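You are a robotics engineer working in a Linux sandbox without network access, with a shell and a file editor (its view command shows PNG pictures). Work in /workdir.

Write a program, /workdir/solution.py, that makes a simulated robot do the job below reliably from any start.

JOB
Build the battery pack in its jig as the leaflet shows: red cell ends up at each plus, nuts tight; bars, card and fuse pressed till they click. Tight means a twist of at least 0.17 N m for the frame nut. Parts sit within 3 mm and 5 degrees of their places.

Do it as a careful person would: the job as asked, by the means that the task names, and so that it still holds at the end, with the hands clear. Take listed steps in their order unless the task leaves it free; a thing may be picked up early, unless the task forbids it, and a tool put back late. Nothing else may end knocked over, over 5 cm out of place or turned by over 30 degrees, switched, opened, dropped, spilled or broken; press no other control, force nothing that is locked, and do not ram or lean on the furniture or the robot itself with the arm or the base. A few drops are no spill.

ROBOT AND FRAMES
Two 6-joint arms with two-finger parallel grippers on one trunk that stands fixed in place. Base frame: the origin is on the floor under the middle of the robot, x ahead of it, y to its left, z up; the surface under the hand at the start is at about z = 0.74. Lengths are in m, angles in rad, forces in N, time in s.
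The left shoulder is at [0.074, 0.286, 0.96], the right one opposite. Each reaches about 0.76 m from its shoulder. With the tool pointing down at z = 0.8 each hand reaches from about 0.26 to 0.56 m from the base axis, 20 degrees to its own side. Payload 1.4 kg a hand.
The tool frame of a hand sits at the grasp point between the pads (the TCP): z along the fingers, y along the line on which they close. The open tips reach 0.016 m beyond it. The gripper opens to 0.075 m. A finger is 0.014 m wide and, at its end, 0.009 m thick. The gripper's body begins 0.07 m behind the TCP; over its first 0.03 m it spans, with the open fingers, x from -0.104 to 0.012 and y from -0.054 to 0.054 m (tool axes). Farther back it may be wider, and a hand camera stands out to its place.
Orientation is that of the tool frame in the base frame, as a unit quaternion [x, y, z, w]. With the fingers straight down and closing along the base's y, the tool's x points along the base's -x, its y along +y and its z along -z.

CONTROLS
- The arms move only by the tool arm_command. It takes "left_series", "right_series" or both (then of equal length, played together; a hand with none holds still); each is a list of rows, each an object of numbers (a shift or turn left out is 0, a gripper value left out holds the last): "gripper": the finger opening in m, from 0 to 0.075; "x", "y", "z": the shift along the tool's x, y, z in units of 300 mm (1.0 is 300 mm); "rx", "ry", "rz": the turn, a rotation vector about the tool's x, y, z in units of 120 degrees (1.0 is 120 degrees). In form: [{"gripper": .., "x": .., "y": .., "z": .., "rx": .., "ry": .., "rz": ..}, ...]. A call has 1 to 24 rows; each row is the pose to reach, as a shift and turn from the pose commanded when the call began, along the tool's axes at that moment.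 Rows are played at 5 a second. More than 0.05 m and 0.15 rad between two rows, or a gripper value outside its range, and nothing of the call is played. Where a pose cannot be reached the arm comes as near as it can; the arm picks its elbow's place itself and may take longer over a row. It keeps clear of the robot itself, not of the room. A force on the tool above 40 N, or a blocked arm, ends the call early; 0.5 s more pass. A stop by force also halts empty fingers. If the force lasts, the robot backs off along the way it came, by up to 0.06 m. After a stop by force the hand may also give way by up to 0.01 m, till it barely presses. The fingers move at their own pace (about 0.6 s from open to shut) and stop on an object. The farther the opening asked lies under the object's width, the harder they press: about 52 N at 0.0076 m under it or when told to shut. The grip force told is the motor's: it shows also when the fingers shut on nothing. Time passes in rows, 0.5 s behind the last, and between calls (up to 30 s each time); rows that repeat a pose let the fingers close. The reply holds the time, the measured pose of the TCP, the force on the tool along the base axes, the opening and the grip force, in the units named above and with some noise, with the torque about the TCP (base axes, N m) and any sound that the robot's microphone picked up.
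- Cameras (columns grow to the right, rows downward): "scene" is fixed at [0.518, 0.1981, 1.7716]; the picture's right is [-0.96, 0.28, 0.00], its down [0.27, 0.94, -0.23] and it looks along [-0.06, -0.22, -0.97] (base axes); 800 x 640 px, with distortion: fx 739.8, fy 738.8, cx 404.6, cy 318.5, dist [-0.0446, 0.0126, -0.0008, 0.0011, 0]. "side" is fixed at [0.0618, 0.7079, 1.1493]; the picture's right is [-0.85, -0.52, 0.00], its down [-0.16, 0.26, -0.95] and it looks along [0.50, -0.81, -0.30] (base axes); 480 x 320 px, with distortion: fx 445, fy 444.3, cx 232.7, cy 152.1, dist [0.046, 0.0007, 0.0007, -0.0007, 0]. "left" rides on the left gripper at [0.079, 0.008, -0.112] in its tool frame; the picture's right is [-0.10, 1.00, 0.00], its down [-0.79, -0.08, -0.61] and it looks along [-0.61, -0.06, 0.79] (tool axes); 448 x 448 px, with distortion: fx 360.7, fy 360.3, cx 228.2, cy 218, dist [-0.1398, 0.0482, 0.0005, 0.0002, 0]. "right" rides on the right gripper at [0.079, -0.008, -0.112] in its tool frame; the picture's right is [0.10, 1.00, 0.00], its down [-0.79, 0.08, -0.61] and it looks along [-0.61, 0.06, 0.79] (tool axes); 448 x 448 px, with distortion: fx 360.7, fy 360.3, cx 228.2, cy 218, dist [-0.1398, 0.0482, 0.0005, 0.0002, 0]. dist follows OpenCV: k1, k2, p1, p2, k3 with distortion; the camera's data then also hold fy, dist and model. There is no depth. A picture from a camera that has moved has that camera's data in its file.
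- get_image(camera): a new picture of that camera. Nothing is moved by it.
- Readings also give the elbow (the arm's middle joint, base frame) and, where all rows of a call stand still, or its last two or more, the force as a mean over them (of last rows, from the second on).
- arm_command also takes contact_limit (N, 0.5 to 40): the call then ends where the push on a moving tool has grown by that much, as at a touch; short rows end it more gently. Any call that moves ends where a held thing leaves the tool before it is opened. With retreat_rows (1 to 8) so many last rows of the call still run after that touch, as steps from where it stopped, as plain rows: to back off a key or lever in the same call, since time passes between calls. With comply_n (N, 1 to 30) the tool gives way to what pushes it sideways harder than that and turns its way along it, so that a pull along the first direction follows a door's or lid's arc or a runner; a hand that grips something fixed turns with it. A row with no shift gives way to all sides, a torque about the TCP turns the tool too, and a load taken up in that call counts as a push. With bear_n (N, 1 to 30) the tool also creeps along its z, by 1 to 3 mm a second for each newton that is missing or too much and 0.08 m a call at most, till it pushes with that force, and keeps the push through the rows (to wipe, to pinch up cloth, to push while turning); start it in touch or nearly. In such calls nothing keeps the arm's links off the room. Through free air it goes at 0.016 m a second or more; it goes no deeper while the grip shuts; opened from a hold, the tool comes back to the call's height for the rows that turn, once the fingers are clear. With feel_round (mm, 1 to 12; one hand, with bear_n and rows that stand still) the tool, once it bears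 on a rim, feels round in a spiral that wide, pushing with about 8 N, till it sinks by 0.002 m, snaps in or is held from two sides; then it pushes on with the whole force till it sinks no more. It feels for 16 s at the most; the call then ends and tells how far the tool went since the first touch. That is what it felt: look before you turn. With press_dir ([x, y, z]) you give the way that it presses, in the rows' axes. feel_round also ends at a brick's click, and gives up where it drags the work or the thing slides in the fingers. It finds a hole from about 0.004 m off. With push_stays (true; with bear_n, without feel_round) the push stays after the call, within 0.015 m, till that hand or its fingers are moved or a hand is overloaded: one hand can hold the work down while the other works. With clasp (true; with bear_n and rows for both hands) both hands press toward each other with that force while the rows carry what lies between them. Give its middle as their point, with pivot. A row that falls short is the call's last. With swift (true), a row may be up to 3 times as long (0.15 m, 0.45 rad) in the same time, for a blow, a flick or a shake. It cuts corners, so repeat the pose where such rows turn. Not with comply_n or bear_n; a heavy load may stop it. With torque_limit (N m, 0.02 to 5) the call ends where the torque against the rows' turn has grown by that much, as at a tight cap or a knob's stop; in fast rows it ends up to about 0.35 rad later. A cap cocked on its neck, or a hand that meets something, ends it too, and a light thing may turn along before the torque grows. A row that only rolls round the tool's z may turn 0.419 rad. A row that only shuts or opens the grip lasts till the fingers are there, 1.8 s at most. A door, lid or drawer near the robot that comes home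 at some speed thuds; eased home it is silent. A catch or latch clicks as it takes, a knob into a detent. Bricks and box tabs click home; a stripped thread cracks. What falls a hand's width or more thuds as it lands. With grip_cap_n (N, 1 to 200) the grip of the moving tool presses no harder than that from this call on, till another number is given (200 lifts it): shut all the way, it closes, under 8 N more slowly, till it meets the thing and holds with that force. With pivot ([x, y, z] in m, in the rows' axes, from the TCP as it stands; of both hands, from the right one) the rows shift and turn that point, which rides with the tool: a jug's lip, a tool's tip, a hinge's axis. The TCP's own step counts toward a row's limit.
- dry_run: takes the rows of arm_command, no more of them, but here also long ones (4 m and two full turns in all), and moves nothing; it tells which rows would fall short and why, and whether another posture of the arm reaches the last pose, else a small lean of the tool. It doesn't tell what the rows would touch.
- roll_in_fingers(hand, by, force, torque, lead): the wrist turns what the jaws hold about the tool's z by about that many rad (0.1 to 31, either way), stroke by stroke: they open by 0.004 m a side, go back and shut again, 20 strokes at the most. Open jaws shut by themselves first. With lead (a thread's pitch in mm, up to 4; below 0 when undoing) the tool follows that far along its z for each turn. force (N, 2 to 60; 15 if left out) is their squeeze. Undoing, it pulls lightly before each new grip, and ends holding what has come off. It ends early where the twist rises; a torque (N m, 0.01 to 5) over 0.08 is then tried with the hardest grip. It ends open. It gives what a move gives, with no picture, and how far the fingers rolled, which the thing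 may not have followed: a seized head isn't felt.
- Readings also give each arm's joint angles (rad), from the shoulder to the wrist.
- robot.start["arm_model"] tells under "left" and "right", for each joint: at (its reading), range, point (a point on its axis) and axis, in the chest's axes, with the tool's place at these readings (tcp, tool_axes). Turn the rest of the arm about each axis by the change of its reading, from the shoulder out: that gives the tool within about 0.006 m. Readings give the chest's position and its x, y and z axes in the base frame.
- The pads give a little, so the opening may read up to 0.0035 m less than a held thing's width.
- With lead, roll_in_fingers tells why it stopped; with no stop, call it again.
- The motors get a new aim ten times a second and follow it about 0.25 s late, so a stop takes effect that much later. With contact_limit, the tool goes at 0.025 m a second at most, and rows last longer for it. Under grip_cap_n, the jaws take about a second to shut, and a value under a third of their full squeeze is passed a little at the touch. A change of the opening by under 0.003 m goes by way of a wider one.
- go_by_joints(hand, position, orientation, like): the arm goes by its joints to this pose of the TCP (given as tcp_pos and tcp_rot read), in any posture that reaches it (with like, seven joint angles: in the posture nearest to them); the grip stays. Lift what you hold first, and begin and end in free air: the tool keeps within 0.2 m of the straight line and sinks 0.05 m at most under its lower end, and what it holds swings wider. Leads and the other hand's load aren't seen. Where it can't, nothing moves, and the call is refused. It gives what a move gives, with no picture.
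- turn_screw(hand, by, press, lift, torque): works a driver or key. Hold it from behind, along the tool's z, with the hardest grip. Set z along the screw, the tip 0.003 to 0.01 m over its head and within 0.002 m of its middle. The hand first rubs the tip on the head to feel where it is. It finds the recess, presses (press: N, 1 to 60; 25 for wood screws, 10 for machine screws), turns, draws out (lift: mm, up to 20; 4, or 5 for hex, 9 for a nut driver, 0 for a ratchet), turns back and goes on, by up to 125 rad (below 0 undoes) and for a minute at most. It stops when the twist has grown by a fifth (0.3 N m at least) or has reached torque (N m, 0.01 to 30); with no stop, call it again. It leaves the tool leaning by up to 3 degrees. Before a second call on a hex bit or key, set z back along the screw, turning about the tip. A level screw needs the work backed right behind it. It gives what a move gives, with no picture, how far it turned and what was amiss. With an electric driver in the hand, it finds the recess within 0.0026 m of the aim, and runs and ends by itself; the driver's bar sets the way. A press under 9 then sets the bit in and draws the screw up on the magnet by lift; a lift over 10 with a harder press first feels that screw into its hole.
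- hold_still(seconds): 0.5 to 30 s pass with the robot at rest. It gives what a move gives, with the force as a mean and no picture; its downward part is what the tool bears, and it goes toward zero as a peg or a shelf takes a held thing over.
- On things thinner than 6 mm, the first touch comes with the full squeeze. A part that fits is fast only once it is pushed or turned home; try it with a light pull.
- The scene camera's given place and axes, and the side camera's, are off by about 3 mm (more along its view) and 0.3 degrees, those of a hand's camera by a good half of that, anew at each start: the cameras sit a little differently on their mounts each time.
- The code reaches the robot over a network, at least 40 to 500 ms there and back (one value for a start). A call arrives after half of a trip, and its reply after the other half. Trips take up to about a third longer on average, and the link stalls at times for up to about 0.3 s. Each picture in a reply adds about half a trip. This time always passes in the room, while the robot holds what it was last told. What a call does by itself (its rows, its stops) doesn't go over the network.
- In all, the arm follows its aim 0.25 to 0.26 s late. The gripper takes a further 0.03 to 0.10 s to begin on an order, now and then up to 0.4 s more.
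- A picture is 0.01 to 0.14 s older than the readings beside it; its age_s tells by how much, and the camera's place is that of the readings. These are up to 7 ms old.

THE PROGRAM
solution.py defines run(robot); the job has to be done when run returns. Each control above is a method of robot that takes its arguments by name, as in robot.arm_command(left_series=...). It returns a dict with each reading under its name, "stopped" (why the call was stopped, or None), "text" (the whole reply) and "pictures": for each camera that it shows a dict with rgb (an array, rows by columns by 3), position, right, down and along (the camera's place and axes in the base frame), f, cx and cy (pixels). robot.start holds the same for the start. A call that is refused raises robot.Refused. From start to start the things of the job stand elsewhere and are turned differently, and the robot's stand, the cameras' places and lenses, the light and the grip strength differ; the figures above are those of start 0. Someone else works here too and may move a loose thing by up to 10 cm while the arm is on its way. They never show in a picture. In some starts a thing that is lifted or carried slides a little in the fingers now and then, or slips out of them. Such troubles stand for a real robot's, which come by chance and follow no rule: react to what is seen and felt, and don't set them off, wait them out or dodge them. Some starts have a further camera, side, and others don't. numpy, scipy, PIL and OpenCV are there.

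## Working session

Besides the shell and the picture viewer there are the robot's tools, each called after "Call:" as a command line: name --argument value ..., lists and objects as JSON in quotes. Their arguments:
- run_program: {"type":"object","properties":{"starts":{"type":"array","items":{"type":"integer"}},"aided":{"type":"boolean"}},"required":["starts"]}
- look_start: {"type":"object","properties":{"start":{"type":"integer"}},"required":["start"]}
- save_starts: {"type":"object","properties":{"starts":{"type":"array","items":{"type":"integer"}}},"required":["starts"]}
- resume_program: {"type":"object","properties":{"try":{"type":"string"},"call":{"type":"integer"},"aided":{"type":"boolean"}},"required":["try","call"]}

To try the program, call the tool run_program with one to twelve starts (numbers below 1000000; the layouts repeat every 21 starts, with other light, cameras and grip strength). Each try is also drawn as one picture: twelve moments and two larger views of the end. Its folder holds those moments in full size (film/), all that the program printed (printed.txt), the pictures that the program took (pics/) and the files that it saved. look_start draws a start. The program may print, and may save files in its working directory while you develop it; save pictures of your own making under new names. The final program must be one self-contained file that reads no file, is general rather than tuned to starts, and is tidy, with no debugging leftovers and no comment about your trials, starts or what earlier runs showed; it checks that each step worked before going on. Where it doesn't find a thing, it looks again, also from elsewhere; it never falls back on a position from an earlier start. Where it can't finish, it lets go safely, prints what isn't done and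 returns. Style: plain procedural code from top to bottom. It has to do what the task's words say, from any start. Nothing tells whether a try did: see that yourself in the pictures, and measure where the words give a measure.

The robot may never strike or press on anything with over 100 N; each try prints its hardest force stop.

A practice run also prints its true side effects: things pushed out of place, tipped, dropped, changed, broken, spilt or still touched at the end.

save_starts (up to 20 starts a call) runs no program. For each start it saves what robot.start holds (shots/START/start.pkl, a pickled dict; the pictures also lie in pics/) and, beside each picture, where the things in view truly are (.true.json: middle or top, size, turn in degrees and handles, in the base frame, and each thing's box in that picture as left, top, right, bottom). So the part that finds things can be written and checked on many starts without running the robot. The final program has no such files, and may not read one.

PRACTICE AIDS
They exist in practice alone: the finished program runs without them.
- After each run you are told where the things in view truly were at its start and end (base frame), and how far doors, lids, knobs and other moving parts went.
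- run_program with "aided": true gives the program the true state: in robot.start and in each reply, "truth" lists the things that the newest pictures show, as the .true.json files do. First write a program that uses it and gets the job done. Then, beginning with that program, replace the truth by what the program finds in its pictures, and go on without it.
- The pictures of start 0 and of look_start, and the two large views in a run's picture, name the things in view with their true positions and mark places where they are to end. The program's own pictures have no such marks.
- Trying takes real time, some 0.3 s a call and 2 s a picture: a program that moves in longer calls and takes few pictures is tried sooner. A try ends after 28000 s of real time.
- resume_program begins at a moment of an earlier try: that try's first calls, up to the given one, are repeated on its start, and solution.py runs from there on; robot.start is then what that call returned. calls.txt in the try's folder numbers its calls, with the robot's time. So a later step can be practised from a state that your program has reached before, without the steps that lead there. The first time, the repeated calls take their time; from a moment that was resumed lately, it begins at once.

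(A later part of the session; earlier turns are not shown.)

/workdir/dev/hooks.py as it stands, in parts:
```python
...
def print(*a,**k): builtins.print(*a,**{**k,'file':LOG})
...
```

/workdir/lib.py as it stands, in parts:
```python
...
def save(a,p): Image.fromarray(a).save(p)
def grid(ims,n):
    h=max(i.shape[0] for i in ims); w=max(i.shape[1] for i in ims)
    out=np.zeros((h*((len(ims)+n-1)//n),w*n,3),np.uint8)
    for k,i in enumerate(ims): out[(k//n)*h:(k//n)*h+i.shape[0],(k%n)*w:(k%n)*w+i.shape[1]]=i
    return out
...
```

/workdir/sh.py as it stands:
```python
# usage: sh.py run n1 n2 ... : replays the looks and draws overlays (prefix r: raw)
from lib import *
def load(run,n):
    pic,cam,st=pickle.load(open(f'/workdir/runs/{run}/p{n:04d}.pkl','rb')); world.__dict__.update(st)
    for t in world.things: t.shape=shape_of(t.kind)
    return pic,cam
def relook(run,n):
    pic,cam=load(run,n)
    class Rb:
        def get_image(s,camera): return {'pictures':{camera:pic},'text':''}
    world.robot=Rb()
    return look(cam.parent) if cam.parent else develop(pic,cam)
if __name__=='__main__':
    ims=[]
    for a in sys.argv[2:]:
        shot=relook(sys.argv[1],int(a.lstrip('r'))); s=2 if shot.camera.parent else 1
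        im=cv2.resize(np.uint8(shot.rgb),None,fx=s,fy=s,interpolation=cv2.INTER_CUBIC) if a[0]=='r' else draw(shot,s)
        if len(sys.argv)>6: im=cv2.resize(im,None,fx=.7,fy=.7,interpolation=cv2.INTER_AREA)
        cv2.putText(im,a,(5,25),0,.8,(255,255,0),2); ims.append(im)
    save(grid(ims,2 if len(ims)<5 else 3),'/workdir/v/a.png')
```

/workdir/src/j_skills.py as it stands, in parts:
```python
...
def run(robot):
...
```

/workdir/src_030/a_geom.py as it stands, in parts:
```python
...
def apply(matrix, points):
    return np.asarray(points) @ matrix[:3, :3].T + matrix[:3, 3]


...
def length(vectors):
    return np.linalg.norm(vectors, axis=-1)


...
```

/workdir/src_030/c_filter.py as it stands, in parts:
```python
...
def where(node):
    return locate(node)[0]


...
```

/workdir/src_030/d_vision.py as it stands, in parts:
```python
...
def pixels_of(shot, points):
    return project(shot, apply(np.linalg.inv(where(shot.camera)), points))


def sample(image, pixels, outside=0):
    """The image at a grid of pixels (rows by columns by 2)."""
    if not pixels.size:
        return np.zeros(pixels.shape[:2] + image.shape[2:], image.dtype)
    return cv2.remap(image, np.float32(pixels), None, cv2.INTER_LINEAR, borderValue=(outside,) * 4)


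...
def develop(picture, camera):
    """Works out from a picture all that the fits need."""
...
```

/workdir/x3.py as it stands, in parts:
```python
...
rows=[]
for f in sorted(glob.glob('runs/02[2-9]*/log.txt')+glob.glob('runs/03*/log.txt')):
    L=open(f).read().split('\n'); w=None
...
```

View /workdir/v/a.png

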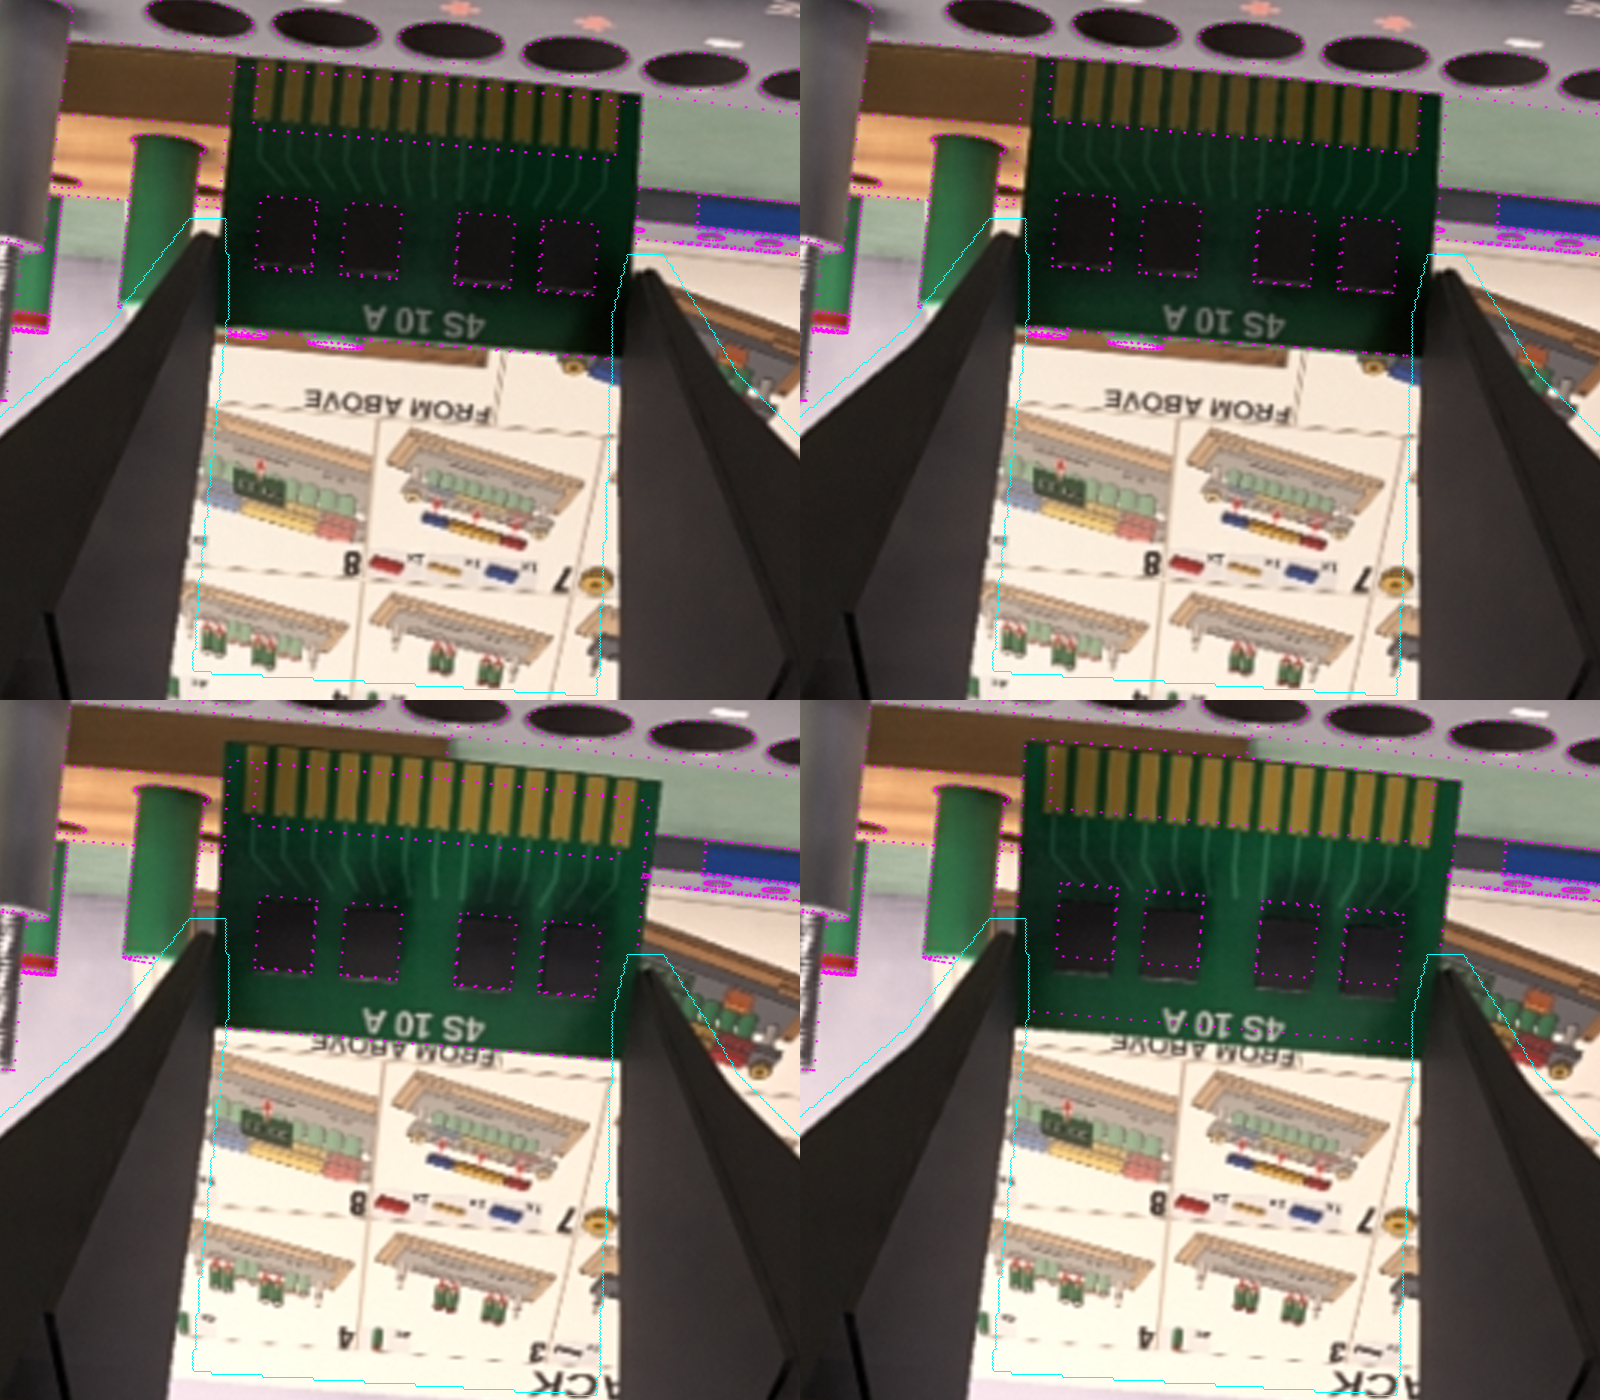

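```bash
cd /workdir && cat x2.py; for r in 030_start147 030_start151 030_start156 030_start160 031_start168 031_start172 031_start177 031_start181 031_start185 029_start135; do echo $r $(grep -A1 "AIM" runs/$r/log.txt | grep look | grep -o "card [0-9.]*/[0-9.]*" | head -8 | cut -c6-) $(grep -m1 "PICK.*card right" runs/$r/log.txt | grep -o "pitch.*"); done
```

```text
from sh import *
import copy
kind=sys.argv[1]
cases=[]
runs=[f'030_start{k}' for k in (147,151,155,160,161,176,182,197,218,224)]
for run in runs:
    L=open(f'runs/{run}/log.txt').read().split('\n')
    for i,l in enumerate(L):
        if l.startswith('PICK') and f' {kind} ' in l:
            ns=[int(x.split()[0]) for x in L[i:] if ' look ' in x][:3]
            for j,n in enumerate(ns):
                pic,cam=load(run,n); arm=cam.parent
                note_pose(arm, camera_pose(pic) @ np.linalg.inv(arm.mount)); shot=develop(pic,cam); t=first(kind)
                for o in known(t):
                    if length(where(o)[:3,3]-where(t)[:3,3])<120: track(shot,o)
                slope,floor=relative_slope(t,shot.camera),picture_floor(shot,t)
                tag=l.split()[1]+('H' if t.parent.kind=='arm' else 'T' if where(t)[2,2]<.5 else 'R')
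                prior=slope@world.spread@slope.T+floor+np.diag([.5,.5,.5,.01,.01,.01])**2
                colour_map(shot,list(COLOURS).index('green'))
                shot.camera=Record(pose=where(cam))
                cases.append((tag,shot,where(t),[p for p in placed(known(t)) if length(p[1][:3,3]-where(t)[:3,3])<150],prior))
                shot.field=shot.field.astype(np.float32)
where=lambda c:c.pose
import lib; lib.where=where
def make(p):
    if kind=='fuse': return [box(p[0],p[1],(p[2],p[3]),'orange')]+[box(p[4],(b*p[5],b*p[6]),(0,p[2]),'silver') for b in BOTH]
    return [box(p[0],p[1],(0,p[2]),"green"),box((p[0],p[3]),p[4],(p[5],p[6])),box(skin(-p[0]),26.4,(0,9.1))]+[box((-p[7],-p[0]),(y-3.95,y+3.95),(p[8],p[9])) for y in (-20.2,-8.1,8.1,20.2)]
def score(p):
    SOLIDS[kind]=make(p); shape_of.cache_clear(); s=shape_of(kind); out={}
    for tag,shot,place,bl,prior in cases:
        r=fit(shot,[(s,place)],bl,prior)
        out.setdefault(tag,[]).append(r.support if r else 0)
    return np.mean(sum(out.values(),[])),{k:round(float(np.mean(v)),2) for k,v in out.items()}
p=[4.5,14.5,11,30.6,.45,4.7,11.5] if kind=='fuse' else [.8,30.15,38.3,3.35,27.8,16.5,37.4,3,19.3,29]
print(len(cases)); best=score(p); print(p,best)
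for rnd in range(1):
  for i in range(len(p)):
    row=[]
    for d in (-.8,-.4,-.2,0,.2,.4,.8):
        q=list(p); q[i]=round(q[i]+d,2)
        if q[i]<.26: continue
        row.append((score(q),q))
    print(i,[(q[i],round(s[0],3)) for s,q in row]); (best,p)=max(row,key=lambda r:r[0][0])
  print(p,best,flush=True)
030_start147 0.57/0.76 0.53/0.76 0.61/0.80 0.64/0.78 0.60/0.81 0.64/0.81 0.62/0.79 0.55/0.71 pitch 49/50 pad[-6.0 0.0 30.0]
030_start151 0.59/0.81 0.52/0.82 0.62/0.84 0.44/0.82 0.89/0.78 pitch 57/60 pad[0.0 0.0 34.0]
030_start156 0.60/0.65 0.60/0.68 0.65/0.66 0.59/0.66 0.67/0.66 0.60/0.67 0.64/0.67 0.54/0.60 pitch 54/55 pad[-3.0 0.0 30.0]
030_start160 0.62/0.72 0.75/0.48 0.73/0.52 0.69/0.47 0.67/0.55 0.67/0.49 0.60/0.69 0.62/0.58 pitch 48/50 pad[-3.0 0.0 30.0]
031_start168 0.82/0.86 0.64/0.71 pitch 43/45 pad[-7.0 0.0 30.0]
031_start172 0.65/0.90 0.74/0.82 0.79/0.88 0.76/0.79 0.74/0.76 0.77/0.84 0.81/0.83 0.76/0.90 pitch 39/40 pad[-7.0 0.0 30.0]
031_start177 0.63/0.71 0.72/0.78 0.64/0.67 0.67/0.71 0.55/0.71 0.72/0.72 0.72/0.71 0.60/0.66 pitch 44/45 pad[-6.0 0.0 30.0]
031_start181 0.64/0.86 0.53/0.68 0.48/0.75 pitch 44/45 pad[-7.0 0.0 30.0]
031_start185 0.68/0.74 0.66/0.70 0.69/0.74 0.67/0.70 0.70/0.72 0.67/0.70 0.68/0.70 pitch 19/20 pad[-6.0 0.0 30.0]
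029_start135 0.61/0.74 0.68/0.64 0.68/0.65 0.74/0.64 0.62/0.64 0.56/0.63 0.64/0.66 0.66/0.63 pitch 54/55 pad[-3.0 0.0 30.0]
```

```bash
cd /workdir && cat > y3.py <<'E'
from sh import *
import re
kind=sys.argv[1]; ims=[]
for f in sorted(glob.glob('runs/029*/log.txt')+glob.glob('runs/03*/log.txt')):
    L=open(f).read().split('\n'); run=f.split('/')[1]
    for i,l in enumerate(L):
        if re.match(r'PICK w(6[01]|2[89]) to (holder|card rack).* %s (left|right)'%kind,l):
            ns=[int(x.split()[0]) for x in L[i:] if ' look ' in x][:3]
            if len(ns)<3: break
            pic,cam=load(run,ns[2]); arm=cam.parent; t=arm.held
            if t is None: break
            shot=develop(pic,cam); S=8
            ys,zs=np.arange(-35,35,1/S),np.arange(43,-5,-1/S)
            side=np.sign(apply(np.linalg.inv(where(t)),where(cam)[:3,3])[0])
            P=np.stack(np.broadcast_arrays(side*(1.05 if kind=='card' else 4.35),-ys[None],zs[:,None]),-1)
            im=np.uint8(np.clip(sample(shot.rgb,pixels_of(shot,apply(where(t),P.reshape(-1,3))).reshape(len(zs),-1,2))*1.5,0,255)).copy()
            for z in ((0,9.1,19.3,29.4,38.2) if kind=='card' else (11.2,30.6)): im[int((43-z)*S),::6]=(255,0,255)
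            for y in ((-30.3,30.3,-26.4,26.4) if kind=='card' else (-14.2,14.2)): im[::6,int((y+35)*S)]=(255,0,255)
            cv2.putText(im,run[-3:]+' '+l.split('pitch')[1],(5,15),0,.5,(255,255,0),1); ims.append(im); break
print(len(ims)); save(grid(ims[:16],4),'v/a.png')
E
OMP_NUM_THREADS=1 python y3.py card
```

```text
18
```

View /workdir/v/a.png

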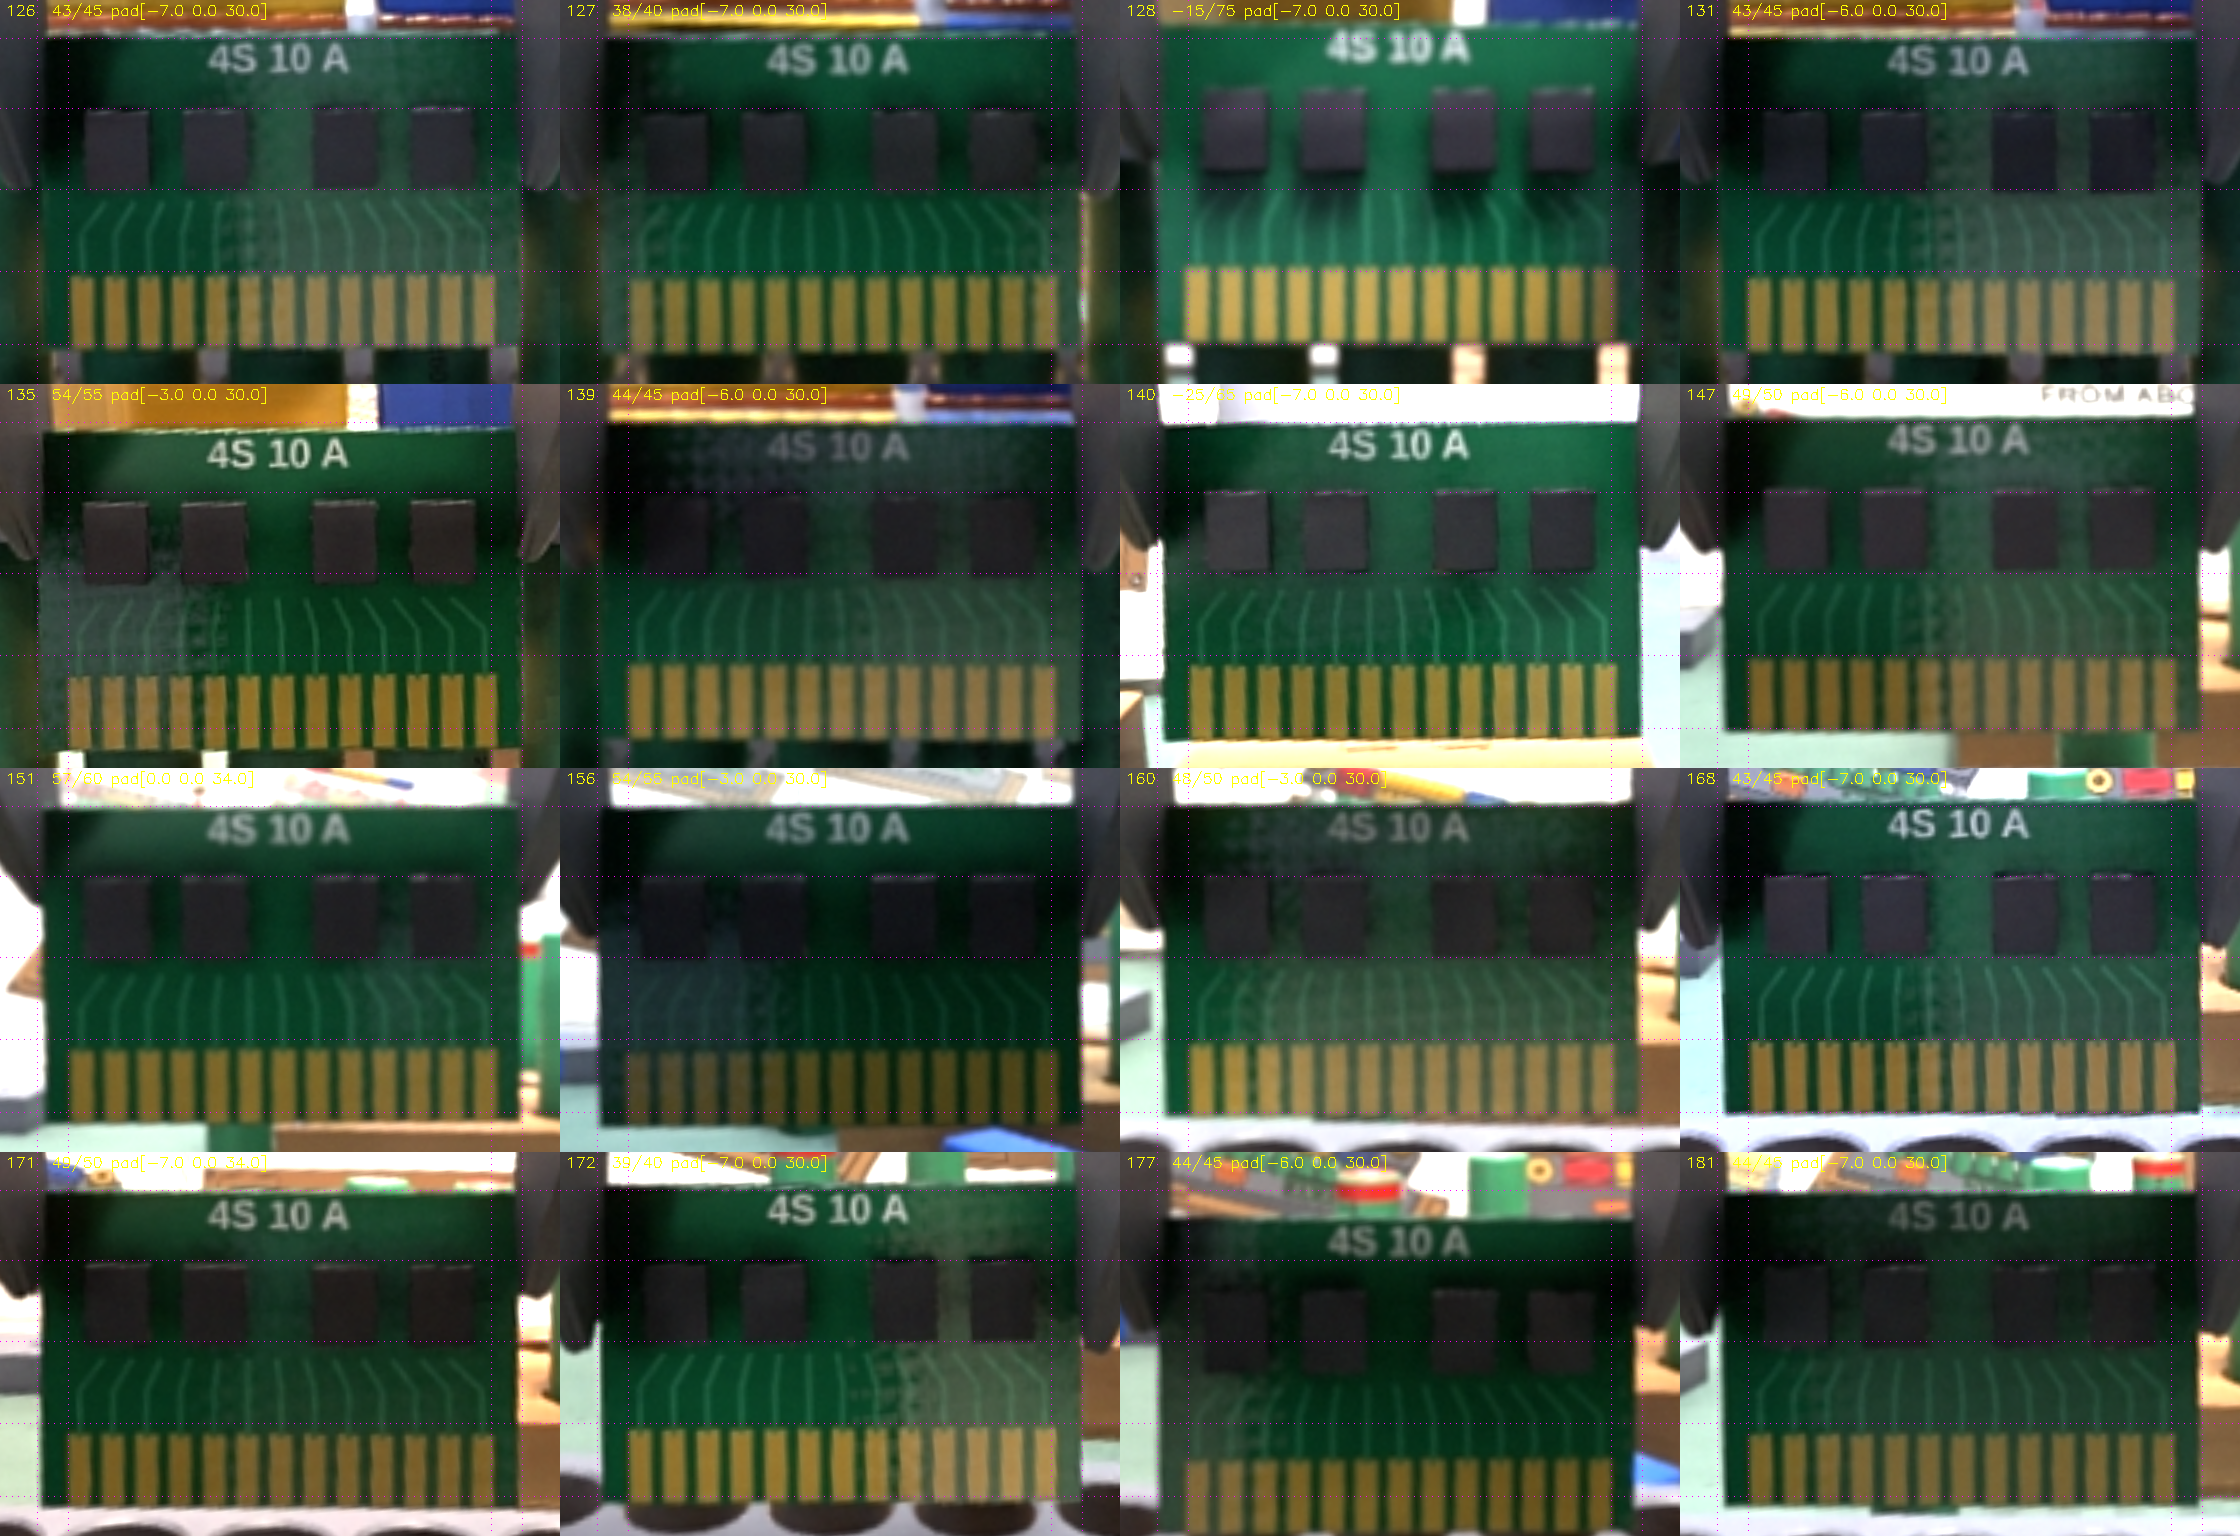

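```bash
cd /workdir && cat > y4.py <<'E'
from sh import *
import re
from scipy.ndimage import gaussian_filter1d as g1
rows=[];ys_=[]
for f in sorted(glob.glob('runs/029*/log.txt')+glob.glob('runs/03*/log.txt')):
    L=open(f).read().split('\n'); run=f.split('/')[1]
    for i,l in enumerate(L):
        if re.match(r'PICK w(6[01]) to (holder|card rack).* card (left|right)',l):
            ns=[int(x.split()[0]) for x in L[i:] if ' look ' in x][:3]
            if len(ns)<3: break
            pic,cam=load(run,ns[2]); arm=cam.parent; t=arm.held
            if t is None: break
            shot=develop(pic,cam); S=20
            ys,zs=np.arange(-35,35,1/S),np.arange(-7,45,1/S)
            def rect(x):
                P=np.stack(np.broadcast_arrays(x,ys[None],zs[:,None]),-1)
                return sample(shot.rgb,pixels_of(shot,apply(where(t),P.reshape(-1,3))).reshape(len(zs),-1,2))
            im=rect(-1.0); ch=rect(-3.)
            def edge(prof,ax,c,w=2.5):
                d=length(g1(prof,3,axis=0,order=1)); m=np.abs(ax-c)<w; k=np.flatnonzero(m)[d[m].argmax()]; return ax[k]
            pz=im[:,np.abs(ys)<25].mean(1); foot=edge(pz,zs,-1,3); gold=edge(pz,zs,foot+9,1.5); top=edge(im[:,(np.abs(ys)>10)&(np.abs(ys)<25)].mean(1),zs,foot+39,2)
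            cz=ch[:,(np.abs(np.abs(ys)-8.1)<3)|(np.abs(np.abs(ys)-20.2)<3)].mean(1); c0,c1=edge(cz,zs,foot+20.2,1.5),edge(cz,zs,foot+30.2,1.5)
            py=im[(zs>foot+1.5)&(zs<foot+7.5)].mean(0); r=py[:,0]-py[:,2]; m=np.abs(ys)<27
            best=max(((abs(((r-r[m].mean())[m]*np.exp(2j*np.pi*ys[m]/p)).sum()),p) for p in np.arange(4,4.4,.002))); p=best[1]
            ph=np.angle(((r-r[m].mean())[m]*np.exp(2j*np.pi*ys[m]/p)).sum())*p/2/np.pi
            duty=np.mean([edge(py,ys,ph+k*p+1.4,.7)-edge(py,ys,ph+k*p-1.4,.7) for k in range(-6,7)])
            lo,hi=edge(py,ys,ph-30,1.5),edge(py,ys,ph+30,1.5)
            cy=ch[(zs>c0+1.5)&(zs<c1-1.5)].mean(0); e=[(edge(cy,ys,ph+c,1.2)-edge(cy,ys,ph-c,1.2))/2 for c in (4.15,12.05,16.25,24.15)]
            rows.append([foot,gold-foot,c0-foot,c1-foot,top-foot,p,ph,duty,(hi-lo)/2,(hi+lo)/2-ph,*e]); print(run,np.array(rows[-1])); break
np.set_printoptions(precision=3); print(np.median(rows,0))
E
OMP_NUM_THREADS=1 python y4.py; grep -n "card" src/e_find.py src/b_parts.py src/h_seats.py; OMP_NUM_THREADS=1 python y3.py fuse
```

```text
029_start126 [-0.45  9.   20.4  30.35 38.9   4.18 -0.37  2.66 29.95  0.02  3.55 12.1  16.12 23.97]
029_start127 [-0.9   9.25 20.55 30.5  40.95  4.21 -0.44  2.82 29.92  0.37  4.15 12.   16.2  24.07]
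029_start128 [ 0.45  9.2  21.   31.15 39.1   4.24 -0.04  2.93 30.27  0.22  4.3  11.92 16.45 24.05]
029_start131 [-1.15  9.25 20.6  30.65 39.5   4.21 -0.14  2.76 29.9   0.09  3.95 11.97 16.22 24.17]
029_start135 [-2.5   9.1  21.05 31.   39.5   4.23 -0.31  2.71 30.12  0.28  4.   11.87 16.32 24.12]
029_start139 [-1.4   9.25 20.7  31.65 39.7   4.2  -0.22  2.8  30.02  0.24  3.9  12.05 16.22 24.05]
029_start140 [-1.55  9.45 21.35 30.5  39.8   4.21 -0.39  2.74 29.95  0.19  3.85 12.   16.15 24.02]
030_start147 [-0.6   9.25 20.65 30.9  39.7   4.2  -0.32  2.8  29.8   0.12  3.32 12.12 16.02 24.05]
030_start151 [-1.35  9.2  20.5  30.95 39.55  4.2  -0.44  2.86 29.72  0.16  3.95 11.95 16.1  24.15]
030_start156 [-2.    9.65 21.2  31.7  40.35  4.26 -0.22  2.87 30.15  0.22  4.02 12.07 16.42 24.32]
030_start160 [-1.4   9.85 21.15 31.25 40.05  4.18 -0.28  2.72 29.67  0.16  3.7  11.77 16.12 23.87]
031_start168 [-0.4   9.25 20.5  30.4  39.3   4.19 -0.36  2.69 29.8   0.11  4.2  12.17 16.22 24.02]
031_start171 [-1.6   9.3  20.75 31.05 39.65  4.2  -0.08  2.74 29.85  0.23  4.02 11.92 16.3  23.97]
031_start172 [-0.6   8.95 20.6  30.4  39.8   4.22 -0.32  2.73 29.97  0.19  3.92 12.07 16.3  24.12]
031_start177 [-3.95  8.5  19.85 30.1  38.55  4.19  0.13  2.84 29.7   0.37  4.07 12.   16.07 24.  ]
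031_start181 [-1.35  9.05 20.45 30.65 39.35  4.19 -0.28  2.74 29.72  0.2   3.92 11.77 16.37 24.05]
031_start185 [-1.6   9.45 21.2  31.4  41.    4.25 -0.28  2.76 30.12  0.15  4.07 12.1  15.97 24.17]
031_start239 [ 0.3  10.25 18.9  29.55 39.85  4.16 -1.08  2.65 31.32 -0.1   3.47 12.2  16.1  24.7 ]
[-1.35   9.25  20.625 30.775 39.675  4.2   -0.295  2.75  29.937  0.194  3.95  12.    16.212 24.05 ]
src/e_find.py:147:FIXED = ("jig", "cell rack", "card rack")
src/e_find.py:149:RESTS = {kind: [ON_END] for kind in SOLIDS} | {"fuse": [ON_BACK], "card": [ON_BACK, ON_FACE]}
src/e_find.py:238:    if thing.kind == "card":
src/e_find.py:239:        return [("card rack", pose((-25, 0, 4.3), (0, 0, yaw)) @ pose(turn=(0, 0.05, 0)), head_start)
src/e_find.py:241:    return [("card rack", pose((x, 0, 5.9)), 0.1) for x in (29.3, -25) if thing.kind == "fuse"]
src/e_find.py:316:                # Bare wood has much the same tint as the fuse, and the bare table as the card.
src/e_find.py:317:                faint = 2 * max(0, 0.25 - contrast(shot, thing)) if thing.kind in ("fuse", "card") else 0
src/b_parts.py:47:    "card rack": [box(50, 40, (0, 16.9), "wood"), *screws(44, 34, 16.9), box((-26.9, -23.1), 31.8, skin(16.9))]
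src/b_parts.py:64:    "card": [box(1.05, 30.3, (0, 38.2), "green"), box((1.05, 3.5), 27.5, (16.8, 37.4)),
src/h_seats.py:18:            seat("card", "holder", (-18.7, -35, 5), 12.7, 9, True),
26
```

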